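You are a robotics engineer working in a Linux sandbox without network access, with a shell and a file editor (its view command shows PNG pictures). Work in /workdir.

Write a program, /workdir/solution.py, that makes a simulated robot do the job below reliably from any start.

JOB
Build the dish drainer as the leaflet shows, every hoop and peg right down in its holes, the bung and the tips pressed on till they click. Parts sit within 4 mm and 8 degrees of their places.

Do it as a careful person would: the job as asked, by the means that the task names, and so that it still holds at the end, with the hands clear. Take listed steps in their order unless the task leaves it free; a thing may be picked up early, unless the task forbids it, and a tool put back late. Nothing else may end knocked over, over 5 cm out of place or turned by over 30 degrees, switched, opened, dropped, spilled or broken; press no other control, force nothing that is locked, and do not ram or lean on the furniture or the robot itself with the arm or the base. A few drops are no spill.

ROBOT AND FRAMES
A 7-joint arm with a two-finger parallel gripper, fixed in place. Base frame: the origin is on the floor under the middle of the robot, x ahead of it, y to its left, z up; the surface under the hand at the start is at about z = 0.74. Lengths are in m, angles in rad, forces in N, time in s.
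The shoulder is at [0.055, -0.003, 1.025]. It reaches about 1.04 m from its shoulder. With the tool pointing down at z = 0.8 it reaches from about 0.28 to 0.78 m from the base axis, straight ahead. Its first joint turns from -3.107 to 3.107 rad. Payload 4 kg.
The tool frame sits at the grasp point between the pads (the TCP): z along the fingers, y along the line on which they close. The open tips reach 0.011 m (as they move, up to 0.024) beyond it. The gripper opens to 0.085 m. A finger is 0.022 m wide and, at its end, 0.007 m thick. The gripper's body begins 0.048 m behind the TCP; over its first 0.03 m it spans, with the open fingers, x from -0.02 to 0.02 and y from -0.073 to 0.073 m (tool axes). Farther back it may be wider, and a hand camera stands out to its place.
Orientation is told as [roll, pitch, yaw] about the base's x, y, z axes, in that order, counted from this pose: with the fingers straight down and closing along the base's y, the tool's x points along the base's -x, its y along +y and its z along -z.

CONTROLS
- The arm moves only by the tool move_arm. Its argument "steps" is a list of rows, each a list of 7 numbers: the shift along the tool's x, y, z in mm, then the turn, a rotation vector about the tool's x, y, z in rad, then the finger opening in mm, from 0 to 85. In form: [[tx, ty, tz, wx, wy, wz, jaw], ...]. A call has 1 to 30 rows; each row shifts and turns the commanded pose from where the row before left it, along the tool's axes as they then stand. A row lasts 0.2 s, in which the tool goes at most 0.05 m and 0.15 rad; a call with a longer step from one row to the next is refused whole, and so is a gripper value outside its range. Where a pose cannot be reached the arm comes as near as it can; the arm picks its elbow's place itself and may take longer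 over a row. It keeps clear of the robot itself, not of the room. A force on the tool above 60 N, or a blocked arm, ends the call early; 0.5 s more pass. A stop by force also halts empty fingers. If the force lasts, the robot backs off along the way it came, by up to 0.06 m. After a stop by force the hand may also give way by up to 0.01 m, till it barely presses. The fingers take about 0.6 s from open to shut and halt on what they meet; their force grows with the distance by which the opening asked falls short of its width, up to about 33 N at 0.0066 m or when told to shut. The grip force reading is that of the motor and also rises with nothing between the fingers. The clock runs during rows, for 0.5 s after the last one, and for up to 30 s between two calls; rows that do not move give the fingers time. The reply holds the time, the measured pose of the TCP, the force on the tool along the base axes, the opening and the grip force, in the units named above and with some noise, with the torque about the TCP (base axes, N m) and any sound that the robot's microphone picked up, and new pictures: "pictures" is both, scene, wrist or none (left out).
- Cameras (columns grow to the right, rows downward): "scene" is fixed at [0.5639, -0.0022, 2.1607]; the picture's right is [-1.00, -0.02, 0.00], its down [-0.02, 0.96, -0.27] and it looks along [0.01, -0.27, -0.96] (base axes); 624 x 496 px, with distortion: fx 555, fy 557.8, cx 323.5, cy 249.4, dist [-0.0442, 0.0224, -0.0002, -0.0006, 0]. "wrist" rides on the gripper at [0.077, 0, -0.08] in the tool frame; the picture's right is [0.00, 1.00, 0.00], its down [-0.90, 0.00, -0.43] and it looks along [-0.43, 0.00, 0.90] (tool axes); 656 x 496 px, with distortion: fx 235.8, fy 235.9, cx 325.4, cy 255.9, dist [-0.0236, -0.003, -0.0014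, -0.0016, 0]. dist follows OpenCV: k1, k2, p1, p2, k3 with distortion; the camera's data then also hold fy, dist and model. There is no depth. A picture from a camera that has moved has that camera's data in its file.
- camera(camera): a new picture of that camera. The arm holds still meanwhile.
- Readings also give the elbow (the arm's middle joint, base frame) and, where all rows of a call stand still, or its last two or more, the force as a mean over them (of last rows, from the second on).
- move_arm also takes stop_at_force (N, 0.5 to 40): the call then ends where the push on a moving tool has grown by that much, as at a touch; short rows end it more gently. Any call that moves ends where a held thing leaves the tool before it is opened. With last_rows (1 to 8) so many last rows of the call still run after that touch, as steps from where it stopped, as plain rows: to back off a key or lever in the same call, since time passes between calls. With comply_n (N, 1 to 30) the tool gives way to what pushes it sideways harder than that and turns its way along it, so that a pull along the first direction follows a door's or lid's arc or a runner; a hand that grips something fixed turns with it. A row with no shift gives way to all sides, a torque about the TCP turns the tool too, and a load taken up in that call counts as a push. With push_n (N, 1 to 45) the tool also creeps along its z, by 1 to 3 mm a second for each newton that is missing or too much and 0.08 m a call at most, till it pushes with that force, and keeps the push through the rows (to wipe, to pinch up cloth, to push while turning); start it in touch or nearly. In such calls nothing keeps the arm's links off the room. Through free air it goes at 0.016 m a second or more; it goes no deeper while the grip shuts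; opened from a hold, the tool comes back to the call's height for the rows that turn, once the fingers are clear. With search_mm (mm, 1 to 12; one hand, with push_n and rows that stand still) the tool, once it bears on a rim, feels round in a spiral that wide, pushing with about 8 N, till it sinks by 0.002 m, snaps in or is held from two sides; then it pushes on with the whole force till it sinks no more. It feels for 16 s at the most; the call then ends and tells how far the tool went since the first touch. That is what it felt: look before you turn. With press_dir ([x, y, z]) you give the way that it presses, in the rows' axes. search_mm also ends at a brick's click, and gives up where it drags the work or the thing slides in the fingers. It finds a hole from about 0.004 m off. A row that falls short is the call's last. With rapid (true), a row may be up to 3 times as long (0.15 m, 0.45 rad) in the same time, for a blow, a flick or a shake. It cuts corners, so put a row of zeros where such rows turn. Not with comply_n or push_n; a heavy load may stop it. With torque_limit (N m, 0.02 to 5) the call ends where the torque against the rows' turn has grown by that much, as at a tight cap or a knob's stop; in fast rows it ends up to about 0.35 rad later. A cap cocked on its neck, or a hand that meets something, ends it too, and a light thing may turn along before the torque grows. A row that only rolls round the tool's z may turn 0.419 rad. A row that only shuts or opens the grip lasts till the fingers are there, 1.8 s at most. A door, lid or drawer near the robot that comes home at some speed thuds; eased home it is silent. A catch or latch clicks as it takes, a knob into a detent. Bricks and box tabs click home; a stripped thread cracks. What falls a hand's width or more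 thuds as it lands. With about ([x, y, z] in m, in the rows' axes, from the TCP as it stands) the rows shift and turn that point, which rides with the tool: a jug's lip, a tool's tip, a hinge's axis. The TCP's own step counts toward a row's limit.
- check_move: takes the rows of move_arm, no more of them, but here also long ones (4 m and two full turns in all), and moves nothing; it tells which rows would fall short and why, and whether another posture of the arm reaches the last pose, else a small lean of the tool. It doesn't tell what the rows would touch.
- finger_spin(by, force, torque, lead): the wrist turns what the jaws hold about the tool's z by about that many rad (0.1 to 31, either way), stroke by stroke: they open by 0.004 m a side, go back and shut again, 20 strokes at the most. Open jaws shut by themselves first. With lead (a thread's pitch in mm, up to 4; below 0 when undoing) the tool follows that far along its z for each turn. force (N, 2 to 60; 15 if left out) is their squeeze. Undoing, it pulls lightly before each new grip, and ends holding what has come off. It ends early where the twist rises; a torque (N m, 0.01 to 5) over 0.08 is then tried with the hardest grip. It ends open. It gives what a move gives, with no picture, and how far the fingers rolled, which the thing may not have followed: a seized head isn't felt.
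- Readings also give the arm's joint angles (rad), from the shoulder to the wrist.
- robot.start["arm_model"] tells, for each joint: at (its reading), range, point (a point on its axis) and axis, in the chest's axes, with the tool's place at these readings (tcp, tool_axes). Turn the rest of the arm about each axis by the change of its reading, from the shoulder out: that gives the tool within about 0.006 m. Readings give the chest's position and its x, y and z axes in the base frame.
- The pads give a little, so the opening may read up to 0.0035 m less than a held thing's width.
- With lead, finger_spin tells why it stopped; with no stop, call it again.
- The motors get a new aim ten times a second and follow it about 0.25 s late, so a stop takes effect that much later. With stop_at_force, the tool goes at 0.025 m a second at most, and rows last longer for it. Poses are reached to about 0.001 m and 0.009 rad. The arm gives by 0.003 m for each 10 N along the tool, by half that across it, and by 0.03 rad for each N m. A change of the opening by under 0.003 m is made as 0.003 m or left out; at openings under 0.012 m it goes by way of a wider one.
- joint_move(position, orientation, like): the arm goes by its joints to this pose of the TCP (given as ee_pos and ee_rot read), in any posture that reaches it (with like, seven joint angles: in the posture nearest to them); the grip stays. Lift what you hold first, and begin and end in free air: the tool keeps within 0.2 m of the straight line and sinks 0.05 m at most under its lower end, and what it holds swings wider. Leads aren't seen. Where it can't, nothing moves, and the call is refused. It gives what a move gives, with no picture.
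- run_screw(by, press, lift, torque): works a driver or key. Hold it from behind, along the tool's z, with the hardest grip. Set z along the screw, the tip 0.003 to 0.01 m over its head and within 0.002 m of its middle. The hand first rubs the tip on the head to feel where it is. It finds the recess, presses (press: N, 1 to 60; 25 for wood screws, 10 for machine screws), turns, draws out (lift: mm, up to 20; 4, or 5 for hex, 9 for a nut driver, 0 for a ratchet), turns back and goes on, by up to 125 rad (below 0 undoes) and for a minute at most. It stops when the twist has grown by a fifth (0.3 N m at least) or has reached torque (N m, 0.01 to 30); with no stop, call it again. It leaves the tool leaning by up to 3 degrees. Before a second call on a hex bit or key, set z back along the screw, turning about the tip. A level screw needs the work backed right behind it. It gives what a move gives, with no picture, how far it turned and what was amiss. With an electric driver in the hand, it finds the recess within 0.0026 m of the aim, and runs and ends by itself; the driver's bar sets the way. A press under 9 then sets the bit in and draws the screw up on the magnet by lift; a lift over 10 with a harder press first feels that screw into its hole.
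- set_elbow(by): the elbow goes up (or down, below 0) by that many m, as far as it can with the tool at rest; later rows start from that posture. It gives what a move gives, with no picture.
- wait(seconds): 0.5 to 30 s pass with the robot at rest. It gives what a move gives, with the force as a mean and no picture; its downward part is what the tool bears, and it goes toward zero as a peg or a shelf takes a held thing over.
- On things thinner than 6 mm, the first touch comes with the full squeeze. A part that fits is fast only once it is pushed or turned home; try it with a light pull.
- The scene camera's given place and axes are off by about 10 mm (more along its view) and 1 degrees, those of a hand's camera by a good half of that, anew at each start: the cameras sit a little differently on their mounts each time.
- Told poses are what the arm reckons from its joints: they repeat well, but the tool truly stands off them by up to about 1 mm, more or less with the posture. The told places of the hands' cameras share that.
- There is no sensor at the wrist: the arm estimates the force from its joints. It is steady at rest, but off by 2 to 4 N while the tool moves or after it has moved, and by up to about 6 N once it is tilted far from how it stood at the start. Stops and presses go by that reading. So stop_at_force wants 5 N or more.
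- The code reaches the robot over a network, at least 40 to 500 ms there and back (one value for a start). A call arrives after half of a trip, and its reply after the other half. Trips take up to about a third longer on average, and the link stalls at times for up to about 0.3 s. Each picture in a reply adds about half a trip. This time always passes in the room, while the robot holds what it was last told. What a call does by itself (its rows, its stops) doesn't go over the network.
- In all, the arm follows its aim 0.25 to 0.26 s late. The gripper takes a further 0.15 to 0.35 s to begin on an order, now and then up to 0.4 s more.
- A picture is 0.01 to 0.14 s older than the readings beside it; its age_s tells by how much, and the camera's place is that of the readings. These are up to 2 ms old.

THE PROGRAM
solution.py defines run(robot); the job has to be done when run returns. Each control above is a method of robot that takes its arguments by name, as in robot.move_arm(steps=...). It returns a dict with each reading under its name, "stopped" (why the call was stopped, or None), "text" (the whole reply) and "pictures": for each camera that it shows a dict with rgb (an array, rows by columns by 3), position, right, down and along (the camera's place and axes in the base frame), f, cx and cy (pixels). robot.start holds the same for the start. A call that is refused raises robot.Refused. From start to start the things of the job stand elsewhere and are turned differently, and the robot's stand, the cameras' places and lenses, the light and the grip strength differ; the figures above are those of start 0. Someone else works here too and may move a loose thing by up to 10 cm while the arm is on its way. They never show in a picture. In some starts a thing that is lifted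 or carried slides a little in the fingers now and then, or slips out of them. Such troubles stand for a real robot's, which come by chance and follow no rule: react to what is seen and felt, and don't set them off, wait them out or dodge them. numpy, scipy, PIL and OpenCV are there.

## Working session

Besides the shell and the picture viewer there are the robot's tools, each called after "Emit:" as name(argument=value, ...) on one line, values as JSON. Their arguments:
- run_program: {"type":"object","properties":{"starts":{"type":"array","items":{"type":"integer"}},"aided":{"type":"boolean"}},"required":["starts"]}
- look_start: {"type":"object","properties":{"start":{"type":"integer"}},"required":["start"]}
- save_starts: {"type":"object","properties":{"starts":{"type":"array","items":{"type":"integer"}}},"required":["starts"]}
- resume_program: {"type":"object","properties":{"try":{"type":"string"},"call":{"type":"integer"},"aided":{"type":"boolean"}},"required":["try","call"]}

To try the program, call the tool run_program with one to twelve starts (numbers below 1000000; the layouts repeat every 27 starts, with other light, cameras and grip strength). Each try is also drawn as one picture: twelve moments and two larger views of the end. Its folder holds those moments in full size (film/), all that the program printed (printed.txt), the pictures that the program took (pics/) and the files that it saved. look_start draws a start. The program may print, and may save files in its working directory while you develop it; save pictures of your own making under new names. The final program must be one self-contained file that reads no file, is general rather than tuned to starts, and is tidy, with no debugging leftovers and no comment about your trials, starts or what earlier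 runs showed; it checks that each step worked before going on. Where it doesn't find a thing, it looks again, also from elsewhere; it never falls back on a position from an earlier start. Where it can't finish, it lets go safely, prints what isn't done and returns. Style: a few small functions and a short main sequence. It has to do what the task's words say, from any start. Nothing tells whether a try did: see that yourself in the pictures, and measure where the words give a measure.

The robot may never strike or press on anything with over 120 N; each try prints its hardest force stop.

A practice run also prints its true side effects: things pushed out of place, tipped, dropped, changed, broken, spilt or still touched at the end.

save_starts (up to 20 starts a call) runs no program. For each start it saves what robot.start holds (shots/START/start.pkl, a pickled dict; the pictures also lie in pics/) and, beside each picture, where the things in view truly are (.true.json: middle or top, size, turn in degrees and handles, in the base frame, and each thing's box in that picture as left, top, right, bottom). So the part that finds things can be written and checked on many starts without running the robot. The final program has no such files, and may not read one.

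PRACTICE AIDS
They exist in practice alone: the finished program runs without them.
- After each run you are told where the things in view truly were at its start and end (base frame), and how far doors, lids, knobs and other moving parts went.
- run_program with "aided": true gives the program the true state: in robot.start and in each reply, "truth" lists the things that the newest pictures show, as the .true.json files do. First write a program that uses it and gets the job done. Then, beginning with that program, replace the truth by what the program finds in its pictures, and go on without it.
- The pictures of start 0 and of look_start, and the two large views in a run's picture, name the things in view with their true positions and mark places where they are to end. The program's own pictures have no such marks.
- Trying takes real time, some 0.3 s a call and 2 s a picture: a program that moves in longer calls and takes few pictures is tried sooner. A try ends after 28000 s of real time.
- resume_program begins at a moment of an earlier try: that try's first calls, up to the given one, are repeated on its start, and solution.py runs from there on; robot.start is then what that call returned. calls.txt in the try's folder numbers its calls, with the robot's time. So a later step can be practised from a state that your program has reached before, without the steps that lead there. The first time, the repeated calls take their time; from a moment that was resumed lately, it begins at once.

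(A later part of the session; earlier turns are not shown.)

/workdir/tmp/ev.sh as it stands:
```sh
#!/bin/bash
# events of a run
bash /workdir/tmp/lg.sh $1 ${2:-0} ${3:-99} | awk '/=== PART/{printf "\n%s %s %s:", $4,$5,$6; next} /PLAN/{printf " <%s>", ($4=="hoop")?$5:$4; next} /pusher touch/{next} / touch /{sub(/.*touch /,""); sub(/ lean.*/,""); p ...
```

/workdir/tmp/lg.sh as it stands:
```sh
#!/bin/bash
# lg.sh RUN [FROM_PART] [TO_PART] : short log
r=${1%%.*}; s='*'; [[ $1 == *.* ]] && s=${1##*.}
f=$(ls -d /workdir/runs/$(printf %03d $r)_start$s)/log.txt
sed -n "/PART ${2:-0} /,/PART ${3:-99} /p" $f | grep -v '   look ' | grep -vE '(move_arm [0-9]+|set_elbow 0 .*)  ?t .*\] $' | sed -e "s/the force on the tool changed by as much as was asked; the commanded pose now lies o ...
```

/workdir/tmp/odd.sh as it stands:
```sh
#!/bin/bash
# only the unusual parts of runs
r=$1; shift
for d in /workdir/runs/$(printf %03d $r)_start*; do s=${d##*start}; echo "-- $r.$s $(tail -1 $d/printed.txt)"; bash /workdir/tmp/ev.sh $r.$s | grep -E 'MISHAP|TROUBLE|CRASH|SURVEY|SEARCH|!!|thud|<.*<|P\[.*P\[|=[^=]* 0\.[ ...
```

Emit:
run_program(starts=[3999,4003,4004,4005,4012,4013,4014,4015,4016,4017,4018,4019], aided=true)

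```text
start 3999: the program ran to its end; ended at 1030 s after 488 calls; force stops 0; side effects: none; picture: runs/053_start3999/film.png
truly, at the start (base frame, m): plate hoop middle [0.646, -0.105, 0.803], turned -135.0 degrees; plate hoop middle [0.623, -0.128, 0.803], turned -135.0 degrees; plate hoop middle [0.6, -0.151, 0.803], turned -135.0 degrees; plate hoop middle [0.578, -0.173, 0.803], turned -135.0 degrees; plate hoop middle [0.555, -0.196, 0.803], turned -135.0 degrees; plate hoop middle [0.532, -0.219, 0.803], turned -135.0 degrees; glass peg middle [0.249, -0.551, 0.814], turned -135.0 degrees; glass peg middle [0.217, -0.583, 0.814], turned -135.0 degrees; glass peg middle [0.184, -0.616, 0.814], turned -135.0 degrees; glass peg middle [0.152, -0.648, 0.814], turned -135.0 degrees; tall hoop middle [0.676, -0.252, 0.826], turned -135.0 degrees; cutlery cup middle [0.342, -0.703, 0.795], turned -37.0 degrees; cup divider middle [0.233, -0.709, 0.807], turned -135.0 degrees; peg tip middle [0.2, -0.494, 0.76], turned -135.0 degrees; peg tip middle [0.159, -0.524, 0.76], turned -135.0 degrees; peg tip middle [0.129, -0.565, 0.76], turned -135.0 degrees
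truly, at the end (base frame, m): plate hoop middle [0.528, -0.309, 0.806], turned -135.0 degrees; plate hoop middle [0.506, -0.33, 0.806], turned -135.0 degrees; plate hoop middle [0.485, -0.351, 0.806], turned -135.0 degrees; plate hoop middle [0.464, -0.372, 0.806], turned -135.0 degrees; plate hoop middle [0.443, -0.393, 0.806], turned -135.0 degrees; plate hoop middle [0.421, -0.414, 0.806], turned -135.0 degrees; glass peg middle [0.397, -0.474, 0.817], turned -119.0 degrees; glass peg middle [0.347, -0.425, 0.817], turned -120.0 degrees; glass peg middle [0.343, -0.528, 0.817], turned -120.0 degrees; glass peg middle [0.294, -0.478, 0.817], turned -120.0 degrees; tall hoop middle [0.546, -0.434, 0.829], turned -135.0 degrees; cutlery cup middle [0.409, -0.558, 0.802], turned -135.0 degrees; cup divider middle [0.409, -0.558, 0.814], turned -135.0 degrees; peg tip middle [0.343, -0.528, 0.877], turned -127.0 degrees; peg tip middle [0.294, -0.478, 0.877], turned -120.0 degrees; peg tip middle [0.347, -0.425, 0.877], turned -119.0 degrees
The drainer is built.

start 4003: the program ran to its end; ended at 1387 s after 578 calls; force stops 0; side effects: none; picture: runs/053_start4003/film.png
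truly, at the start (base frame, m): plate hoop middle [0.752, -0.141, 0.803], turned -135.0 degrees; plate hoop middle [0.729, -0.163, 0.803], turned -135.0 degrees; plate hoop middle [0.706, -0.186, 0.803], turned -135.0 degrees; plate hoop middle [0.684, -0.209, 0.803], turned -135.0 degrees; plate hoop middle [0.661, -0.231, 0.803], turned -135.0 degrees; plate hoop middle [0.638, -0.254, 0.803], turned -135.0 degrees; glass peg middle [0.356, -0.586, 0.814], turned -135.0 degrees; glass peg middle [0.323, -0.619, 0.814], turned -135.0 degrees; glass peg middle [0.29, -0.651, 0.814], turned -135.0 degrees; glass peg middle [0.258, -0.684, 0.814], turned -135.0 degrees; tall hoop middle [0.782, -0.287, 0.826], turned -135.0 degrees; cutlery cup middle [0.443, -0.711, 0.795], turned 68.0 degrees; cup divider middle [0.339, -0.744, 0.807], turned -135.0 degrees; peg tip middle [0.306, -0.53, 0.76], turned -135.0 degrees; peg tip middle [0.265, -0.559, 0.76], turned -135.0 degrees; peg tip middle [0.235, -0.6, 0.76], turned -135.0 degrees
truly, at the end (base frame, m): plate hoop middle [0.633, -0.344, 0.806], turned -135.0 degrees; plate hoop middle [0.612, -0.365, 0.806], turned -135.0 degrees; plate hoop middle [0.591, -0.387, 0.806], turned -135.0 degrees; plate hoop middle [0.57, -0.408, 0.806], turned -135.0 degrees; plate hoop middle [0.549, -0.429, 0.806], turned -135.0 degrees; plate hoop middle [0.528, -0.45, 0.806], turned -135.0 degrees; glass peg middle [0.503, -0.51, 0.817], turned -120.0 degrees; glass peg middle [0.453, -0.46, 0.817], turned -120.0 degrees; glass peg middle [0.45, -0.563, 0.817], turned -120.0 degrees; glass peg middle [0.4, -0.514, 0.817], turned -120.0 degrees; tall hoop middle [0.652, -0.469, 0.829], turned -135.0 degrees; cutlery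 cup middle [0.514, -0.593, 0.802], turned 44.0 degrees; cup divider middle [0.515, -0.594, 0.814], turned -136.0 degrees; peg tip middle [0.4, -0.514, 0.877], turned -141.0 degrees; peg tip middle [0.45, -0.563, 0.877], turned 137.0 degrees; peg tip middle [0.453, -0.46, 0.877], turned -116.0 degrees
Setback with a tip: stopped in row 9: the held thing left the tool; the commanded pose is now the measured one
The drainer is built.

start 4004: the program ran to its end; ended at 1325 s after 517 calls; force stops 0; side effects: none; picture: runs/053_start4004/film.png
truly, at the start (base frame, m): plate hoop middle [0.716, -0.035, 0.803], turned -135.0 degrees; plate hoop middle [0.694, -0.057, 0.803], turned -135.0 degrees; plate hoop middle [0.671, -0.08, 0.803], turned -135.0 degrees; plate hoop middle [0.648, -0.103, 0.803], turned -135.0 degrees; plate hoop middle [0.626, -0.125, 0.803], turned -135.0 degrees; plate hoop middle [0.603, -0.148, 0.803], turned -135.0 degrees; glass peg middle [0.32, -0.48, 0.814], turned -135.0 degrees; glass peg middle [0.288, -0.513, 0.814], turned -135.0 degrees; glass peg middle [0.255, -0.545, 0.814], turned -135.0 degrees; glass peg middle [0.223, -0.578, 0.814], turned -135.0 degrees; tall hoop middle [0.747, -0.181, 0.826], turned -135.0 degrees; cutlery cup middle [0.341, -0.58, 0.795], turned -23.0 degrees; cup divider middle [0.304, -0.638, 0.807], turned -135.0 degrees; peg tip middle [0.271, -0.424, 0.76], turned -135.0 degrees; peg tip middle [0.23, -0.453, 0.76], turned -135.0 degrees; peg tip middle [0.2, -0.494, 0.76], turned -135.0 degrees
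truly, at the end (base frame, m): plate hoop middle [0.598, -0.237, 0.806], turned -135.0 degrees; plate hoop middle [0.577, -0.259, 0.806], turned -135.0 degrees; plate hoop middle [0.556, -0.28, 0.806], turned -135.0 degrees; plate hoop middle [0.535, -0.302, 0.806], turned -135.0 degrees; plate hoop middle [0.513, -0.322, 0.806], turned -135.0 degrees; plate hoop middle [0.492, -0.344, 0.806], turned -135.0 degrees; glass peg middle [0.467, -0.403, 0.817], turned -119.0 degrees; glass peg middle [0.418, -0.354, 0.817], turned -120.0 degrees; glass peg middle [0.414, -0.457, 0.817], turned -105.0 degrees; glass peg middle [0.365, -0.407, 0.817], turned -120.0 degrees; tall hoop middle [0.617, -0.363, 0.829], turned -135.0 degrees; cutlery cup middle [0.479, -0.486, 0.802], turned 45.0 degrees; cup divider middle [0.479, -0.485, 0.814], turned -135.0 degrees; peg tip middle [0.418, -0.354, 0.877], turned -114.0 degrees; peg tip middle [0.365, -0.407, 0.877], turned -131.0 degrees; peg tip middle [0.414, -0.457, 0.877], turned -108.0 degrees
The drainer is built.

start 4005: the program ran to its end; ended at 1327 s after 521 calls; force stops 0; side effects: none; picture: runs/053_start4005/film.png
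truly, at the start (base frame, m): plate hoop middle [0.681, 0.001, 0.803], turned -135.0 degrees; plate hoop middle [0.658, -0.022, 0.803], turned -135.0 degrees; plate hoop middle [0.636, -0.045, 0.803], turned -135.0 degrees; plate hoop middle [0.613, -0.067, 0.803], turned -135.0 degrees; plate hoop middle [0.59, -0.09, 0.803], turned -135.0 degrees; plate hoop middle [0.568, -0.113, 0.803], turned -135.0 degrees; glass peg middle [0.285, -0.445, 0.814], turned -135.0 degrees; glass peg middle [0.252, -0.477, 0.814], turned -135.0 degrees; glass peg middle [0.22, -0.51, 0.814], turned -135.0 degrees; glass peg middle [0.187, -0.542, 0.814], turned -135.0 degrees; tall hoop middle [0.711, -0.146, 0.826], turned -135.0 degrees; cutlery cup middle [0.327, -0.495, 0.795], turned 66.0 degrees; cup divider middle [0.268, -0.603, 0.807], turned -135.0 degrees; peg tip middle [0.235, -0.388, 0.76], turned -135.0 degrees; peg tip middle [0.194, -0.418, 0.76], turned -135.0 degrees; peg tip middle [0.185, -0.47, 0.76], turned 9.0 degrees
truly, at the end (base frame, m): plate hoop middle [0.563, -0.202, 0.806], turned -135.0 degrees; plate hoop middle [0.542, -0.223, 0.806], turned -135.0 degrees; plate hoop middle [0.52, -0.245, 0.806], turned -135.0 degrees; plate hoop middle [0.499, -0.266, 0.806], turned -135.0 degrees; plate hoop middle [0.478, -0.287, 0.806], turned -135.0 degrees; plate hoop middle [0.457, -0.308, 0.806], turned -135.0 degrees; glass peg middle [0.432, -0.368, 0.817], turned -120.0 degrees; glass peg middle [0.382, -0.319, 0.817], turned -120.0 degrees; glass peg middle [0.379, -0.421, 0.817], turned -105.0 degrees; glass peg middle [0.329, -0.372, 0.817], turned -120.0 degrees; tall hoop middle [0.582, -0.327, 0.829], turned -135.0 degrees; cutlery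 cup middle [0.444, -0.451, 0.802], turned 45.0 degrees; cup divider middle [0.444, -0.451, 0.814], turned -135.0 degrees; peg tip middle [0.432, -0.368, 0.877], turned -117.0 degrees; peg tip middle [0.382, -0.319, 0.877], turned -114.0 degrees; peg tip middle [0.329, -0.372, 0.877], turned 1.0 degrees
The drainer is built.

start 4012: the program ran to its end; ended at 1059 s after 484 calls; force stops 3, the hardest at 68 N; side effects: none; picture: runs/053_start4012/film.png
truly, at the start (base frame, m): plate hoop middle [0.681, -0.07, 0.803], turned -135.0 degrees; plate hoop middle [0.658, -0.093, 0.803], turned -135.0 degrees; plate hoop middle [0.636, -0.115, 0.803], turned -135.0 degrees; plate hoop middle [0.613, -0.138, 0.803], turned -135.0 degrees; plate hoop middle [0.59, -0.161, 0.803], turned -135.0 degrees; plate hoop middle [0.568, -0.183, 0.803], turned -135.0 degrees; glass peg middle [0.285, -0.516, 0.814], turned -135.0 degrees; glass peg middle [0.252, -0.548, 0.814], turned -135.0 degrees; glass peg middle [0.22, -0.581, 0.814], turned -135.0 degrees; glass peg middle [0.187, -0.613, 0.814], turned -135.0 degrees; tall hoop middle [0.711, -0.216, 0.826], turned -135.0 degrees; cutlery cup middle [0.315, -0.6, 0.795], turned -103.0 degrees; cup divider middle [0.268, -0.674, 0.807], turned -135.0 degrees; peg tip middle [0.248, -0.436, 0.76], turned 159.0 degrees; peg tip middle [0.212, -0.508, 0.76], turned 158.0 degrees; peg tip middle [0.165, -0.53, 0.76], turned -135.0 degrees
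truly, at the end (base frame, m): plate hoop middle [0.563, -0.273, 0.806], turned -135.0 degrees; plate hoop middle [0.542, -0.295, 0.806], turned -135.0 degrees; plate hoop middle [0.52, -0.316, 0.806], turned -135.0 degrees; plate hoop middle [0.499, -0.337, 0.806], turned -135.0 degrees; plate hoop middle [0.478, -0.358, 0.806], turned -135.0 degrees; plate hoop middle [0.457, -0.379, 0.806], turned -135.0 degrees; glass peg middle [0.432, -0.44, 0.817], turned -120.0 degrees; glass peg middle [0.382, -0.389, 0.817], turned -105.0 degrees; glass peg middle [0.379, -0.492, 0.817], turned -120.0 degrees; glass peg middle [0.329, -0.442, 0.817], turned -120.0 degrees; tall hoop middle [0.582, -0.398, 0.829], turned -135.0 degrees; cutlery cup middle [0.444, -0.522, 0.802], turned -135.0 degrees; cup divider middle [0.444, -0.522, 0.814], turned -134.0 degrees; peg tip middle [0.248, -0.436, 0.76], turned 159.0 degrees; peg tip middle [0.212, -0.508, 0.76], turned 158.0 degrees; peg tip middle [0.432, -0.44, 0.877], turned -106.0 degrees
Setback with a tall hoop: it did not come up
Setback with a tip: there is no clear way
Setback with a tip: there is no clear way
Setback with a tip: stopped in row 7: the held thing left the tool; the commanded pose is now the measured one
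Setback with a tip: stopped in row 3: the force on the tool passed its limit at 61 N (the readings are from after the stop); the commanded pose is now the measured one
Setback with a tip: the arm fell short
Setback with a tip: stopped in row 3: the force on the tool passed its limit at 68 N (the readings are from after the stop); the commanded pose is now the measured one
Stopped: stopped in row 3: the force on the tool passed its limit at 68 N (the readings are from after the stop); the commanded pose is now the measured one
Not done: tip, tip, tip

start 4013: the program ran to its end; ended at 1042 s after 493 calls; force stops 0; side effects: none; picture: runs/053_start4013/film.png
truly, at the start (base frame, m): plate hoop middle [0.681, 0.001, 0.803], turned -135.0 degrees; plate hoop middle [0.658, -0.022, 0.803], turned -135.0 degrees; plate hoop middle [0.636, -0.045, 0.803], turned -135.0 degrees; plate hoop middle [0.613, -0.067, 0.803], turned -135.0 degrees; plate hoop middle [0.59, -0.09, 0.803], turned -135.0 degrees; plate hoop middle [0.568, -0.113, 0.803], turned -135.0 degrees; glass peg middle [0.285, -0.445, 0.814], turned -135.0 degrees; glass peg middle [0.252, -0.477, 0.814], turned -135.0 degrees; glass peg middle [0.22, -0.51, 0.814], turned -135.0 degrees; glass peg middle [0.187, -0.542, 0.814], turned -135.0 degrees; tall hoop middle [0.711, -0.146, 0.826], turned -135.0 degrees; cutlery cup middle [0.371, -0.593, 0.795], turned 140.0 degrees; cup divider middle [0.268, -0.603, 0.807], turned -135.0 degrees; peg tip middle [0.3, -0.286, 0.76], turned 143.0 degrees; peg tip middle [0.213, -0.427, 0.76], turned 154.0 degrees; peg tip middle [0.165, -0.459, 0.76], turned -135.0 degrees
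truly, at the end (base frame, m): plate hoop middle [0.563, -0.203, 0.806], turned -135.0 degrees; plate hoop middle [0.542, -0.224, 0.806], turned -135.0 degrees; plate hoop middle [0.52, -0.245, 0.806], turned -135.0 degrees; plate hoop middle [0.499, -0.266, 0.806], turned -135.0 degrees; plate hoop middle [0.478, -0.287, 0.806], turned -135.0 degrees; plate hoop middle [0.457, -0.308, 0.806], turned -135.0 degrees; glass peg middle [0.432, -0.369, 0.817], turned -120.0 degrees; glass peg middle [0.382, -0.319, 0.817], turned -120.0 degrees; glass peg middle [0.379, -0.421, 0.817], turned -106.0 degrees; glass peg middle [0.329, -0.372, 0.817], turned -120.0 degrees; tall hoop middle [0.582, -0.328, 0.829], turned -135.0 degrees; cutlery cup middle [0.444, -0.452, 0.802], turned 45.0 degrees; cup divider middle [0.444, -0.453, 0.814], turned -135.0 degrees; peg tip middle [0.432, -0.369, 0.877], turned -124.0 degrees; peg tip middle [0.379, -0.421, 0.877], turned 174.0 degrees; peg tip middle [0.382, -0.319, 0.877], turned -98.0 degrees
The drainer is built.

start 4014: the program ran to its end; ended at 1437 s after 583 calls; force stops 0; side effects: none; picture: runs/053_start4014/film.png
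truly, at the start (base frame, m): plate hoop middle [0.752, -0.141, 0.803], turned -135.0 degrees; plate hoop middle [0.729, -0.163, 0.803], turned -135.0 degrees; plate hoop middle [0.706, -0.186, 0.803], turned -135.0 degrees; plate hoop middle [0.684, -0.209, 0.803], turned -135.0 degrees; plate hoop middle [0.661, -0.231, 0.803], turned -135.0 degrees; plate hoop middle [0.638, -0.254, 0.803], turned -135.0 degrees; glass peg middle [0.356, -0.586, 0.814], turned -135.0 degrees; glass peg middle [0.323, -0.619, 0.814], turned -135.0 degrees; glass peg middle [0.29, -0.651, 0.814], turned -135.0 degrees; glass peg middle [0.258, -0.684, 0.814], turned -135.0 degrees; tall hoop middle [0.782, -0.287, 0.826], turned -135.0 degrees; cutlery cup middle [0.366, -0.683, 0.795], turned -58.0 degrees; cup divider middle [0.339, -0.744, 0.807], turned -135.0 degrees; peg tip middle [0.298, -0.487, 0.76], turned -113.0 degrees; peg tip middle [0.265, -0.559, 0.76], turned -135.0 degrees; peg tip middle [0.235, -0.6, 0.76], turned -135.0 degrees
truly, at the end (base frame, m): plate hoop middle [0.634, -0.344, 0.806], turned -135.0 degrees; plate hoop middle [0.612, -0.365, 0.806], turned -135.0 degrees; plate hoop middle [0.591, -0.386, 0.806], turned -135.0 degrees; plate hoop middle [0.57, -0.407, 0.806], turned -135.0 degrees; plate hoop middle [0.549, -0.429, 0.806], turned -135.0 degrees; plate hoop middle [0.527, -0.45, 0.806], turned -135.0 degrees; glass peg middle [0.503, -0.51, 0.817], turned -120.0 degrees; glass peg middle [0.453, -0.46, 0.817], turned -120.0 degrees; glass peg middle [0.45, -0.563, 0.817], turned -120.0 degrees; glass peg middle [0.4, -0.513, 0.817], turned -121.0 degrees; tall hoop middle [0.653, -0.469, 0.829], turned -135.0 degrees; cutlery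 cup middle [0.515, -0.593, 0.802], turned 45.0 degrees; cup divider middle [0.515, -0.594, 0.814], turned -135.0 degrees; peg tip middle [0.45, -0.563, 0.877], turned -112.0 degrees; peg tip middle [0.503, -0.51, 0.877], turned -107.0 degrees; peg tip middle [0.453, -0.46, 0.877], turned -107.0 degrees
The drainer is built.

start 4015: the program ran to its end; ended at 1158 s after 473 calls; force stops 0; side effects: none; picture: runs/053_start4015/film.png
truly, at the start (base frame, m): plate hoop middle [0.681, -0.07, 0.803], turned -135.0 degrees; plate hoop middle [0.658, -0.093, 0.803], turned -135.0 degrees; plate hoop middle [0.636, -0.115, 0.803], turned -135.0 degrees; plate hoop middle [0.613, -0.138, 0.803], turned -135.0 degrees; plate hoop middle [0.59, -0.161, 0.803], turned -135.0 degrees; plate hoop middle [0.568, -0.183, 0.803], turned -135.0 degrees; glass peg middle [0.285, -0.515, 0.814], turned -135.0 degrees; glass peg middle [0.252, -0.548, 0.814], turned -135.0 degrees; glass peg middle [0.22, -0.581, 0.814], turned -135.0 degrees; glass peg middle [0.187, -0.613, 0.814], turned -135.0 degrees; tall hoop middle [0.711, -0.216, 0.826], turned -135.0 degrees; cutlery cup middle [0.366, -0.658, 0.795], turned 124.0 degrees; cup divider middle [0.268, -0.674, 0.807], turned -135.0 degrees; peg tip middle [0.274, -0.407, 0.76], turned 93.0 degrees; peg tip middle [0.194, -0.489, 0.76], turned -135.0 degrees; peg tip middle [0.165, -0.53, 0.76], turned -135.0 degrees
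truly, at the end (base frame, m): plate hoop middle [0.563, -0.273, 0.806], turned -135.0 degrees; plate hoop middle [0.542, -0.294, 0.806], turned -135.0 degrees; plate hoop middle [0.521, -0.315, 0.806], turned -135.0 degrees; plate hoop middle [0.499, -0.336, 0.806], turned -136.0 degrees; plate hoop middle [0.478, -0.358, 0.806], turned -135.0 degrees; plate hoop middle [0.457, -0.378, 0.806], turned -135.0 degrees; glass peg middle [0.432, -0.439, 0.817], turned -120.0 degrees; glass peg middle [0.382, -0.389, 0.817], turned -105.0 degrees; glass peg middle [0.379, -0.492, 0.817], turned -120.0 degrees; glass peg middle [0.33, -0.442, 0.817], turned -120.0 degrees; tall hoop middle [0.582, -0.398, 0.829], turned -135.0 degrees; cutlery cup middle [0.444, -0.521, 0.802], turned 45.0 degrees; cup divider middle [0.444, -0.521, 0.814], turned -135.0 degrees; peg tip middle [0.383, -0.389, 0.877], turned 156.0 degrees; peg tip middle [0.33, -0.442, 0.877], turned -124.0 degrees; peg tip middle [0.379, -0.492, 0.877], turned -123.0 degrees
The drainer is built.

start 4016: the program ran to its end; ended at 1366 s after 510 calls; force stops 0; side effects: none; picture: runs/053_start4016/film.png
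truly, at the start (base frame, m): plate hoop middle [0.752, -0.07, 0.803], turned -135.0 degrees; plate hoop middle [0.729, -0.093, 0.803], turned -135.0 degrees; plate hoop middle [0.706, -0.115, 0.803], turned -135.0 degrees; plate hoop middle [0.684, -0.138, 0.803], turned -135.0 degrees; plate hoop middle [0.661, -0.161, 0.803], turned -135.0 degrees; plate hoop middle [0.639, -0.183, 0.803], turned -135.0 degrees; glass peg middle [0.356, -0.515, 0.814], turned -135.0 degrees; glass peg middle [0.323, -0.548, 0.814], turned -135.0 degrees; glass peg middle [0.291, -0.581, 0.814], turned -135.0 degrees; glass peg middle [0.258, -0.613, 0.814], turned -135.0 degrees; tall hoop middle [0.782, -0.216, 0.826], turned -135.0 degrees; cutlery cup middle [0.394, -0.564, 0.795], turned 131.0 degrees; cup divider middle [0.339, -0.674, 0.807], turned -135.0 degrees; peg tip middle [0.337, -0.424, 0.76], turned -28.0 degrees; peg tip middle [0.265, -0.489, 0.76], turned -135.0 degrees; peg tip middle [0.235, -0.53, 0.76], turned -135.0 degrees
truly, at the end (base frame, m): plate hoop middle [0.634, -0.273, 0.806], turned -135.0 degrees; plate hoop middle [0.613, -0.294, 0.806], turned -135.0 degrees; plate hoop middle [0.591, -0.315, 0.806], turned -135.0 degrees; plate hoop middle [0.57, -0.337, 0.806], turned -135.0 degrees; plate hoop middle [0.549, -0.358, 0.806], turned -135.0 degrees; plate hoop middle [0.528, -0.379, 0.806], turned -135.0 degrees; glass peg middle [0.503, -0.439, 0.817], turned -120.0 degrees; glass peg middle [0.453, -0.39, 0.817], turned -120.0 degrees; glass peg middle [0.449, -0.492, 0.817], turned -105.0 degrees; glass peg middle [0.4, -0.443, 0.817], turned -105.0 degrees; tall hoop middle [0.653, -0.398, 0.829], turned -135.0 degrees; cutlery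 cup middle [0.515, -0.522, 0.802], turned 45.0 degrees; cup divider middle [0.516, -0.521, 0.814], turned -135.0 degrees; peg tip middle [0.4, -0.443, 0.877], turned 13.0 degrees; peg tip middle [0.503, -0.439, 0.877], turned -121.0 degrees; peg tip middle [0.453, -0.39, 0.877], turned -117.0 degrees
Setback with a cup: it is no longer there
The drainer is built.

start 4017: the program ran to its end; ended at 1126 s after 511 calls; force stops 0; side effects: none; picture: runs/053_start4017/film.png
truly, at the start (base frame, m): plate hoop middle [0.681, -0.07, 0.803], turned -135.0 degrees; plate hoop middle [0.658, -0.093, 0.803], turned -135.0 degrees; plate hoop middle [0.636, -0.115, 0.803], turned -135.0 degrees; plate hoop middle [0.613, -0.138, 0.803], turned -135.0 degrees; plate hoop middle [0.59, -0.161, 0.803], turned -135.0 degrees; plate hoop middle [0.568, -0.183, 0.803], turned -135.0 degrees; glass peg middle [0.285, -0.515, 0.814], turned -135.0 degrees; glass peg middle [0.252, -0.548, 0.814], turned -135.0 degrees; glass peg middle [0.22, -0.581, 0.814], turned -135.0 degrees; glass peg middle [0.187, -0.613, 0.814], turned -135.0 degrees; tall hoop middle [0.711, -0.216, 0.826], turned -135.0 degrees; cutlery cup middle [0.375, -0.658, 0.795], turned 162.0 degrees; cup divider middle [0.268, -0.674, 0.807], turned -135.0 degrees; peg tip middle [0.251, -0.467, 0.76], turned -21.0 degrees; peg tip middle [0.194, -0.489, 0.76], turned -135.0 degrees; peg tip middle [0.165, -0.53, 0.76], turned -135.0 degrees
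truly, at the end (base frame, m): plate hoop middle [0.563, -0.273, 0.806], turned -135.0 degrees; plate hoop middle [0.542, -0.294, 0.806], turned -135.0 degrees; plate hoop middle [0.52, -0.316, 0.806], turned -135.0 degrees; plate hoop middle [0.499, -0.336, 0.806], turned -135.0 degrees; plate hoop middle [0.478, -0.358, 0.806], turned -135.0 degrees; plate hoop middle [0.457, -0.379, 0.806], turned -135.0 degrees; glass peg middle [0.432, -0.439, 0.817], turned -120.0 degrees; glass peg middle [0.383, -0.39, 0.817], turned -104.0 degrees; glass peg middle [0.379, -0.492, 0.817], turned -119.0 degrees; glass peg middle [0.329, -0.443, 0.817], turned -120.0 degrees; tall hoop middle [0.582, -0.398, 0.829], turned -135.0 degrees; cutlery cup middle [0.444, -0.522, 0.802], turned 45.0 degrees; cup divider middle [0.443, -0.522, 0.814], turned -135.0 degrees; peg tip middle [0.329, -0.443, 0.877], turned -46.0 degrees; peg tip middle [0.379, -0.492, 0.877], turned -127.0 degrees; peg tip middle [0.432, -0.439, 0.877], turned -117.0 degrees
The drainer is built.

start 4018: the program ran to its end; ended at 1354 s after 569 calls; force stops 0; side effects: none; picture: runs/053_start4018/film.png
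truly, at the start (base frame, m): plate hoop middle [0.752, -0.141, 0.803], turned -135.0 degrees; plate hoop middle [0.729, -0.163, 0.803], turned -135.0 degrees; plate hoop middle [0.706, -0.186, 0.803], turned -135.0 degrees; plate hoop middle [0.684, -0.209, 0.803], turned -135.0 degrees; plate hoop middle [0.661, -0.231, 0.803], turned -135.0 degrees; plate hoop middle [0.638, -0.254, 0.803], turned -135.0 degrees; glass peg middle [0.356, -0.586, 0.814], turned -135.0 degrees; glass peg middle [0.323, -0.619, 0.814], turned -135.0 degrees; glass peg middle [0.29, -0.651, 0.814], turned -135.0 degrees; glass peg middle [0.258, -0.684, 0.814], turned -135.0 degrees; tall hoop middle [0.782, -0.287, 0.826], turned -135.0 degrees; cutlery cup middle [0.452, -0.702, 0.795], turned 82.0 degrees; cup divider middle [0.339, -0.744, 0.807], turned -135.0 degrees; peg tip middle [0.287, -0.494, 0.76], turned 69.0 degrees; peg tip middle [0.265, -0.559, 0.76], turned -135.0 degrees; peg tip middle [0.235, -0.6, 0.76], turned -135.0 degrees
truly, at the end (base frame, m): plate hoop middle [0.633, -0.344, 0.806], turned -135.0 degrees; plate hoop middle [0.612, -0.365, 0.806], turned -135.0 degrees; plate hoop middle [0.591, -0.387, 0.806], turned -135.0 degrees; plate hoop middle [0.57, -0.407, 0.806], turned -135.0 degrees; plate hoop middle [0.549, -0.429, 0.806], turned -135.0 degrees; plate hoop middle [0.527, -0.45, 0.806], turned -135.0 degrees; glass peg middle [0.503, -0.51, 0.817], turned -120.0 degrees; glass peg middle [0.453, -0.46, 0.817], turned -120.0 degrees; glass peg middle [0.45, -0.563, 0.817], turned -120.0 degrees; glass peg middle [0.4, -0.513, 0.817], turned -120.0 degrees; tall hoop middle [0.652, -0.469, 0.829], turned -135.0 degrees; cutlery cup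 middle [0.514, -0.593, 0.802], turned -135.0 degrees; cup divider middle [0.514, -0.593, 0.814], turned -135.0 degrees; peg tip middle [0.4, -0.513, 0.877], turned 76.0 degrees; peg tip middle [0.45, -0.563, 0.877], turned -121.0 degrees; peg tip middle [0.453, -0.46, 0.877], turned -111.0 degrees
The drainer is built.

start 4019: the program ran to its end; ended at 1101 s after 507 calls; force stops 0; side effects: none; picture: runs/053_start4019/film.png
truly, at the start (base frame, m): plate hoop middle [0.646, -0.105, 0.803], turned -135.0 degrees; plate hoop middle [0.623, -0.128, 0.803], turned -135.0 degrees; plate hoop middle [0.6, -0.151, 0.803], turned -135.0 degrees; plate hoop middle [0.578, -0.173, 0.803], turned -135.0 degrees; plate hoop middle [0.555, -0.196, 0.803], turned -135.0 degrees; plate hoop middle [0.532, -0.218, 0.803], turned -135.0 degrees; glass peg middle [0.25, -0.551, 0.814], turned -135.0 degrees; glass peg middle [0.217, -0.583, 0.814], turned -135.0 degrees; glass peg middle [0.185, -0.616, 0.814], turned -135.0 degrees; glass peg middle [0.152, -0.648, 0.814], turned -135.0 degrees; tall hoop middle [0.676, -0.252, 0.826], turned -135.0 degrees; cutlery cup middle [0.328, -0.659, 0.795], turned 152.0 degrees; cup divider middle [0.233, -0.709, 0.807], turned -135.0 degrees; peg tip middle [0.2, -0.494, 0.76], turned -135.0 degrees; peg tip middle [0.159, -0.524, 0.76], turned -135.0 degrees; peg tip middle [0.129, -0.565, 0.76], turned -135.0 degrees
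truly, at the end (base frame, m): plate hoop middle [0.528, -0.309, 0.806], turned -135.0 degrees; plate hoop middle [0.506, -0.33, 0.806], turned -135.0 degrees; plate hoop middle [0.485, -0.351, 0.806], turned -135.0 degrees; plate hoop middle [0.464, -0.372, 0.806], turned -135.0 degrees; plate hoop middle [0.443, -0.393, 0.806], turned -135.0 degrees; plate hoop middle [0.421, -0.415, 0.806], turned -135.0 degrees; glass peg middle [0.397, -0.474, 0.817], turned -120.0 degrees; glass peg middle [0.347, -0.425, 0.817], turned -120.0 degrees; glass peg middle [0.344, -0.527, 0.817], turned -120.0 degrees; glass peg middle [0.294, -0.478, 0.817], turned -120.0 degrees; tall hoop middle [0.547, -0.434, 0.829], turned -135.0 degrees; cutlery cup middle [0.409, -0.558, 0.802], turned -135.0 degrees; cup divider middle [0.408, -0.559, 0.814], turned -135.0 degrees; peg tip middle [0.347, -0.425, 0.877], turned -128.0 degrees; peg tip middle [0.294, -0.478, 0.877], turned -111.0 degrees; peg tip middle [0.344, -0.527, 0.877], turned -111.0 degrees
Setback with a bung: the fingers met something
The drainer is built.
```

```bash
cd /workdir; W=700 bash tmp/odd.sh 53 | grep -v 'stage' | cut -c1-500; echo; W=250 bash tmp/lg.sh 53.4012 15 | grep -v 'fit tip carried' | head -70
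```

```text
-- 53.3999 The drainer is built.
-- 53.4003 The drainer is built.
-- 53.4004 The drainer is built.
-- 53.4005 The drainer is built.
-- 53.4012 Not done: tip, tip, tip
3 tall hoop: <seat10/10> !!stopped in row 8: the held thing left the tool; the commande [117] MISHAP it did not come up <seat8/10> t[-0.5 -1. -0.1] =[-0.2 -0.1 0.3] lean 0.4 0.55
15 tip : <seat35/55> [375] MISHAP there is no clear way =[-0. 0. 0.] lean 0.0 0.00 =[-0. 0.3 -0.2] lean 0.2 0.83 <seat36/55> [398] MISHAP there is no clear way =[-0. 0. 0.] lean 0.0 0.00 =[-0.1 0.2 -0.3] lean 0.1 0.83 <seat33/55> (thud', 'stopped in row 7: the held thing left the tool; the commanded pose is now the measured one) !!stopped in row 7: the held thing left the tool; the commande [432] MISHAP stopped in row 7: the held thing left the tool; the commanded pose is now the measured one !!
-- 53.4013 The drainer is built.
-- 53.4014 The drainer is built.
-- 53.4015 The drainer is built.
0 bung : <seat29/45> t[0.2 0.3 6.7] =[1.9 0.5 1.6] lean 6.5 0.83 <seat7/0> t[-0. 0.1 7.3] (snap) P[-0.9 0.5 2.1] =[-0.6 -0.2 1.1] lean 0.5 0.97
-- 53.4016 The drainer is built.
1 cup : <seat0/0> [146] MISHAP it is no longer there <seat2/0> t[-0.8 -1.1 1.] =[-0.3 -0.8 1.1] lean 0.9 0.81
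-- 53.4017 The drainer is built.
0 bung : <seat35/55> t[-0.7 -0. 6.9] =[-1.4 -2. 1.9] lean 5.7 0.81 <seat6/0> t[0.1 -0.1 6.8] (snap) P[-0.4 0.1 0.2] =[-0.2 -0.1 0.8] lean 0.3 0.97
3 tall hoop: <seat10/10> t[-0.7 1.7 0.] =[-0.4 -0.3 -0.6] lean 0.8 0.49
-- 53.4018 The drainer is built.
-- 53.4019 The drainer is built.

[364] === PART 15 tip
[374] identify tip [ 428.  -176.   -23.6] [79, 80, 81] -> [ 418.9 -168.5  -25.2] lean 90.0 dir -41 spin -40.5 0.9 2.6s
[374] PLAN tip seat35/55 w 18 opening 32 spot [-7.  0. 20.] pick [ 429.3 -177.3   -4.8] lean 35.0 dir -40 spin -40.5 | put [ 75.2 -92.6 106.7] lean 55.0 dir -60 spin 120.0 1.3s
[375]    move_arm 5 {saf: 15} t 768.2 [ 420.6 -180.8   61.5] F [-0.4, -2.7, 2.4] w 85.1 
[375] MISHAP there is no clear way
[375] CHECK BASE
[377] fit peg [ 65. -75. -17.] lean 0.0 dir 0 spin -90.0 [82] moved [-0.  0.  0.] [ 0.  0. -0.] support 0.0
[377] placed [-0.  0.  0.] lean 0.0 dir 0 spin 0.0 0.0
[387] fit peg [ 64.8 -75.4 -17.2] lean 0.2 dir 84 spin -90.1 [83, 84, 85] moved [-0.   0.3 -0.2] [ 0.1  0.1 -0.1] support 0.83
[387] placed [-0.   0.3 -0.2] lean 0.2 dir -51 spin -0.1 0.8304572541107931
[397] identify tip [ 428.  -176.   -23.6] [86, 87, 88] -> [ 418.9 -168.5  -24.8] lean 90.8 dir -40 spin -40.0 0.88 6.0s
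[397] PLAN tip seat36/55 w 18 opening 32 spot [-6.  0. 19.] pick [ 429.7 -177.8   -6. ] lean 35.8 dir -41 spin -40.0 | put [ 74.5 -91.4 107. ] lean 55.0 dir -60 spin 120.0 4.1s
[398]    move_arm 4 {saf: 15} t 838.5 [ 419.1 -177.1   60.6] F [-2.3, -2.1, -0.9] w 85.1 
[398] MISHAP there is no clear way
[398] CHECK BASE
[400] fit peg [ 65. -75. -17.] lean 0.0 dir 0 spin -90.0 [89] moved [-0.  0.  0.] [ 0.  0. -0.] support 0.0
[400] placed [-0.  0.  0.] lean 0.0 dir 0 spin 0.0 0.0
[410] fit peg [ 64.9 -75.3 -17.3] lean 0.1 dir 108 spin -89.2 [90, 91, 92] moved [-0.1  0.2 -0.3] [0.  0.1 0.8] support 0.83
[410] placed [-0.1  0.2 -0.3] lean 0.1 dir -27 spin 0.8 0.8340810828380555
[411]    set_elbow 0 {'by': 0.15} t 865.9 [  17.4 -126.   169. ] F [-1.6, -0.4, 2.6] w 85.1 ['out of reach, approached as far as the arm can: row 1']
[421] identify tip [ 428.  -176.   -23.6] [93, 94, 95] -> [ 419.2 -168.3  -25.5] lean 87.5 dir -41 spin -40.7 0.85 3.0s
[421] PLAN tip seat33/55 w 18 opening 32 spot [-8.  0. 21.] pick [ 428.3 -176.9   -3.2] lean 32.5 dir -43 spin -40.7 | put [ 75.9 -93.9 106.5] lean 55.0 dir -60 spin 120.0 2.2s
[424] fit tip [ 418.9 -168.6  -25.5] lean 87.7 dir -40 spin -39.9 [96] moved [ 0.   0.2 -0. ] [ 0.  -0.2  0.8] support 0.89
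[425]    move_arm 1  t 902.3 [ 440.1 -188.9   23.8] F [0.6, -0.5, 3.4] w 32.5 ['the forearm leant on something, up to 18 N']
[426]    move_arm 8 {saf: 9} t 904.5 [ 427.8 -176.5   -3.7] F [0.2, -1.8, 3.0] w 32.5 ['the forearm leant on something, up to 13 N']
[428]    move_arm 7 {saf: 15} t 907.7 [ 428.  -176.6   21.8] F [0.3, 0.3, 0.9] w 14.7 
[429]    set_elbow 0 {'by': 0.15} t 909.2 [ 428.1 -177.1   21.7] F [-0.1, -1.9, 3.5] w 14.3 ['out of reach, approached as far as the arm can: row 1']
[430]    move_arm 30  t 911.1 [ 428.7 -177.   140. ] F [-1.7, 0.3, 1.2] w 0.0 ['heard: thud', 'stopped in row 7: the held thing left the tool; the commanded pose is now the measured one']
[432]    move_arm 4 {saf: 15} t 914.2 [ 441.4 -188.7  167.3] F [0.2, -1.0, 2.0] w 25.9 ['the forearm leant on something, up to 7 N']
[432] MISHAP stopped in row 7: the held thing left the tool; the commanded pose is now the measured one
[432] CHECK BASE
[434] fit peg [ 64.7 -76.3 -17. ] lean 0.3 dir -117 spin -90.0 [97] moved [-0.7  1.4 -0. ] [-0.2 -0.1 -0. ] support 0.91
[434] placed [-0.7  1.4 -0. ] lean 0.3 dir 108 spin -0.0 0.9121398337541308
[435]    move_arm 30  t 922.9 [ 432.4 -177.9   50.8] F [0.9, 0.1, 3.4] w 85.1 ['the forearm leant on something, up to 10 N']
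[444] identify tip [ 556.  -232.   -23.6] [98, 99, 100] -> [ 560.8 -233.3  -33.9] lean 4.3 dir -50 spin 129.6 0.86 6.8s
[444] PLAN tip seat4/0 w 18 opening 32 spot [ 0.  0. 17.] pick [ 562.  -234.7   -9. ] lean 4.3 dir -50 spin -110.4 | put [ 65. -75. 118.] lean 0.0 dir 90 spin -90.0 6.2s
[446]    move_arm 13  t 953.2 [ 542.4 -219.9  270.8] F [5.9, 5.4, 8.6] w 32.5 ['stops so far: 1, the hardest at 61 N', 'stopped in row 3: the force on the tool passed its limit at 61 N (the readings are from after the stop); the commanded pose is now
[447]    move_arm 4 {saf: 15} t 954.6 [ 540.9 -220.2  274.6] F [2.7, 4.1, 2.0] w 32.5 ['stops so far: 1, the hardest at 61 N', "stopped in row 3: FORCE"]
[447] MISHAP stopped in row 3: the force on the tool passed its limit at 61 N (the readings are from after the stop); the commanded pose is now the measured one
[447] CHECK BASE
[449] fit peg [ 64.6 -77.4 -17. ] lean 0.4 dir 87 spin -90.0 [101] moved [-1.2  1.7 -0. ] [ 0.3  0.2 -0. ] support 0.93
[449] placed [-1.2  1.7 -0. ] lean 0.4 dir -48 spin -0.0 0.9313499901744415
[450]    move_arm 30  t 963.5 [ 542.1 -211.2  349.4] F [34.6, 11.8, 13.2] w 81.2 ['stops so far: 1, the hardest at 61 N']
[451]    move_arm 30  t 966.6 [ 547.1 -253.   346. ] F [-0.5, -1.6, 4.6] w 85.1 ['stops so far: 2, the hardest at 61 N', 'stopped in row 12: the force on the tool passed its limit at 60 N (the readings are from after the stop); the commanded pose is 
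[452]    move_arm 30  t 973.6 [ 545.7 -234.4  117. ] F [-0.9, -1.9, 1.7] w 85.1 ['stops so far: 2, the hardest at 61 N']
[453]    move_arm 11  t 976.4 [ 562.  -236.7   35.1] F [-0.8, -0.9, 3.4] w 85.1 ['stops so far: 2, the hardest at 61 N']
[455] identify tip [ 560.  -232.   -23.6] [102] -> [ 561.7 -234.1  -34.8] lean 0.4 dir 161 spin 135.6 0.92 1.0s
[455] PLAN tip seat0/0 w 18 opening 32 spot [ 0.  0. 20.] pick [ 561.5 -234.1   -6.8] lean 0.4 dir 161 spin -119.4 | put [ 65. -75. 121.] lean 0.0 dir 90 spin -90.0 4.6s
[456]    move_arm 25  t 986.2 [ 550.4 -220.5   28.4] F [19.7, 8.1, 6.8] w 32.5 ['stops so far: 2, the hardest at 61 N']
[457]    move_arm 5 {saf: 15} t 987.4 [ 549.5 -221.    30. ] F [-1.3, 0.8, 2.0] w 32.5 ['stops so far: 2, the hardest at 61 N', "stopped in row 2: FORCE"]
[457] MISHAP the arm fell short
[457] CHECK BASE
[459] fit peg [ 65. -75. -17.] lean 0.0 dir 0 spin -90.0 [103] moved [-0.  0.  0.] [ 0.  0. -0.] support 0.0
[459] placed [-0.  0.  0.] lean 0.0 dir 0 spin 0.0 0.0
[460]    move_arm 26  t 995.5 [ 118.3 -124.1  172.1] F [-1.5, -0.6, 2.3] w 85.1 ['stops so far: 2, the hardest at 61 N']
[463]    move_arm 24  t 1002.1 [ 69.  -51.4 184.7] F [-0.1, -2.0, 1.7] w 85.1 ['stops so far: 2, the hardest at 61 N']
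[466]    move_arm 28  t 1009.5 [  16.1 -125.5  168.3] F [-1.3, -1.9, -0.6] w 85.1 ['stops so far: 2, the hardest at 61 N']
[468] fit peg [ 64.7 -75.  -17.2] lean 0.0 dir 79 spin -90.4 [104, 105, 106] moved [ 0.2  0.2 -0.2] [ 0.   0.  -0.4] support 0.81
[468] placed [ 0.2  0.2 -0.2] lean 0.0 dir -56 spin -0.4 0.8052876343666651
[469]    set_elbow 0 {'by': 0.15} t 1012.2 [  16.1 -125.3  168.2] F [0.7, -1.0, 0.5] w 85.1 ['out of reach, approached as far as the arm can: row 1', 'stops so far: 2, the hardest at 61 N']
[470]    move_arm 30  t 1018.8 [ 338.  -189.4   88.9] F [-0.1, 0.1, 2.6] w 85.1 ['stops so far: 2, the hardest at 61 N']
[471]    move_arm 21  t 1023.6 [ 542.3 -214.9   42.9] F [32.1, 18.0, 19.0] w 81.9 ['stops so far: 2, the hardest at 61 N']
[472]    move_arm 30  t 1026.0 [ 533.  -233.3   87.2] F [4.3, 1.7, 2.6] w 84.7 ['stops so far: 3, the hardest at 61 N', 'stopped in row 9: the arm was blocked (hand on something outside); the commanded pose is now the measured one']
[473]    set_elbow 0 {'by': 0.15} t 1027.3 [ 533.  -233.6   87.6] F [5.3, 3.5, 3.8] w 84.3 ['out of reach, approached as far as the arm can: row 1', 'stops so far: 3, the hardest at 61 N']
[474]    move_arm 30  t 1033.9 [ 546.1 -241.4   51.2] F [6.6, 22.1, 5.0] w 84.3 ['stops so far: 3, the hardest at 61 N']
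[475]    move_arm 16  t 1037.7 [ 570.4 -231.7   35.6] F [-1.9, -0.4, -0.4] w 85.1 ['stops so far: 3, the hardest at 61 N']
[477] identify tip [ 560.  -232.   -23.6] [107] -> [ 561.2 -233.8  -34.2] lean 0.9 dir -129 spin 127.7 0.93 1.8s
[477] PLAN tip seat1/0 w 18 opening 32 spot [ 0.  0. 19.] pick [ 560.9 -234.1   -7.2] lean 0.9 dir -129 spin -127.3 | put [ 65. -75. 120.] lean 0.0 dir 90 spin -90.0 5.8s
[478]    move_arm 30  t 1049.1 [ 546.7 -225.3  282.2] F [15.8, 4.4, -0.3] w 31.5 ['stops so far: 3, the hardest at 61 N']
[479]    move_arm 12  t 1050.2 [ 546.1 -223.1  279.6] F [0.8, -2.6, -3.0] w 31.5 ['stops so far: 4, the hardest at 68 N', 'stopped in row 3: the force on the tool passed its limit at 68 N (the readings are from after the stop); the commanded pose is 
```

```bash
cd /workdir; cat src/p6_plan.py
```

```text
# ---------------------------------------------------------------- planning

def top_edges(low, high):
    ring = [(low[0], low[1]), (high[0], low[1]), (high[0], high[1]), (low[0], high[1]), (low[0], low[1])]
    return np.vstack([between((*a, high[2]), (*b, high[2]), 4) for a, b in zip(ring, ring[1:])])


EDGES = np.vstack([top_edges(*box) for box in FIXTURES[2:-1]] + [apply(LEAFLET[0], block(*LEAFLET[1][0], 14))])
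STAND_OFF, MARGIN, UNFIT = 32, 12, -999
ASIDES = [(0, 0)] + [(far * np.cos(a), far * np.sin(a)) for far in (35, 70, 110) for a in rad(range(0, 360, 45))]


def crossings(start, goal, plain):
    """Ways between two poses in free air, turning either way round; if `plain`, through an upright pose."""
    x, y, z = (start[:3, 3] + goal[:3, 3]) / 2
    stops = [start] + [pose((x, y, z), (0, 0, np.arctan2(-y, -x))) @ TOOL_DOWN] * plain + [goal]
    legs = [[glide(a, b, long_way=long_way) for long_way in (False, True)] for a, b in zip(stops, stops[1:])]
    return [[start] + [within_reach(step) for leg in way for step in leg] + [goal] for way in itertools.product(*legs)]


class Room:
    """Everything that the hand and the part `moved` have to keep clear of."""

    def __init__(self, tray, parts, moved=None):
        self.to_tray = inv(tray)
        others = [part.points() for part in parts if part is not moved and part.pose is not None]
        points = np.vstack([apply(tray, EDGES)] + others)
        points = points[np.unique(np.round(points / 2), axis=0, return_index=True)[1]]
        self.points = np.vstack([points.T, np.ones(len(points))])
        self.solids = FIXTURES.copy()
        if any(part.kind is CUP and part.pose is None for part in parts):
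            self.solids[0, 1, 2] = BOARD + CUP.points[:, 2].max()

    def gap(self, frame, boxes):
        """The clearance of boxes given in `frame`."""
        least = min(box_gap(self.solids, apply(self.to_tray @ frame, corners(boxes))), 15)
        if least < 0:
            return least
        local = inv(frame)[:3] @ self.points
        near = ((local > boxes[:, 0].min(0)[:, None] - 15) & (local < boxes[:, 1].max(0)[:, None] + 15)).all(0)
        return min(least, box_gap(boxes, local[:, near].T))

    def access(self, tool, opening, lift):
        """The hand's clearance at a pose, backing off from it and lifting from it."""
        way = [tool @ shift(z=1), tool @ shift(z=-12), tool @ shift(z=-STAND_OFF), shift(z=lift) @ tool]
        if any(wrist_joints(step) is None for step in way):
            return UNFIT
        boxes, least = hand_boxes(opening), 15
        for step in way:
            least = min(least, self.gap(step, boxes))
            if least < 0:
                break
        return least

    def route(self, start, goal, openings, held=None):
        """The lowest clear way: the poses up (after a step aside, if need be), and those across and down.

        The jaws change from the first opening to the second on top. `held` is a part's kind and its pose in the tool.
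        """
        first, second = map(hand_boxes, openings)
        both = np.vstack([first, second])

        def gap(tools, boxes):
            for tool in tools:
                yield min(self.gap(tool, boxes), self.gap(tool @ held[1], held[0].boxes) if held else 15)

        def clear(tools, boxes, end=None):
            need = min([MARGIN, *gap([end] if end is not None else [], boxes)]) - 1
            return all(found >= need for found in gap(tools, boxes))

        outs = (shift(*aside) @ start for aside in ASIDES)
        outs = (out for out in outs if clear(glide(start, out, 8), first, start))
        for out, plain in ((out, plain) for out in outs for plain in (False, True)):
            for height in np.arange(min(start[2, 3], goal[2, 3]), 1120, 15):
                up, over = (within_reach(shift(z=max(0, height - end[2, 3])) @ end) for end in (out, goal))
                for across in crossings(up, over, plain):
                    if (all(wrist_joints(step, 2.8) for step in across) and clear(across, both)
                            and clear(glide(out, up, 12), first, start) and clear(glide(over, goal, 12), second, goal)):
                        pause = [over] * 3 * (abs(openings[0] - openings[1]) > 3)
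                        return glide(start, out, 10) + glide(out, up), across + pause + glide(over, goal)
        raise Trouble('there is no clear way')


def strain(tool):
    """How awkward a pose is for the arm."""
    stretch = max(0, norm(wrist_offset(tool)) - 685)
    return (180 - lean(tool)) / 25 + abs(wrist_joints(tool)[1]) / 3 + stretch / 25


class Station:
    """A place where a part rests. `onward` scores the way from there to its seat."""

    def __init__(self, room, kind, placed):
        self.room, self.kind, self.onward, self.rated = room, kind, 0, {}
        self.likes = [placed @ spin for spin in kind.spins]
        self.slope = 0.33 if lying(placed) and kind.paint is not chrome else 1  # of the line on which the jaws close

    def rate(self, grip):
        """How well a grip suits: (score, the part's pose, the opening round it)."""
        if grip not in self.rated:
            tools = [(like, like @ grip.tool) for like in self.likes]
            ways = [(strain(tool), like, tool) for like, tool in tools
                    if tool[2, 2] < -0.53 and abs(tool[2, 1]) < self.slope and wrist_joints(tool)]
            best = (UNFIT, None, None)
            for (effort, like, tool), slack in itertools.product(sorted(ways, key=lambda way: way[0]), (14, 8)):
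                opening = min(grip.width + slack, 85)
                if best[0] < 3 + slack / 10 - effort:
                    gap = self.room.access(tool, opening, max(45, self.kind.entry + 12))
                    score = min(gap, 1 + gap / 2, 3) + slack / 10 - effort
                    if gap > 0.3 and score > best[0] and self.room.gap(tool, hand_boxes(grip.width)) > 0:
                        best = (score, like, opening)
            self.rated[grip] = best
        return self.rated[grip]

    def best_carry(self, goals):
        """The best way from here to one of the goals: (score, grip, goal)."""
        best, onward = (UNFIT / 2, None, None), max((goal.onward for goal in goals), default=UNFIT)
        for grip in self.kind.grips:
            if 8.8 - grip.cost + onward <= best[0]:
                continue
            goal = max(goals, key=lambda goal: goal.rate(grip)[0] + goal.onward)
            score = goal.rate(grip)[0] + goal.onward - grip.cost
            if score + 4.4 > best[0] and score + self.rate(grip)[0] > best[0]:
                best = (score + self.rate(grip)[0], grip, goal)
        return best
```

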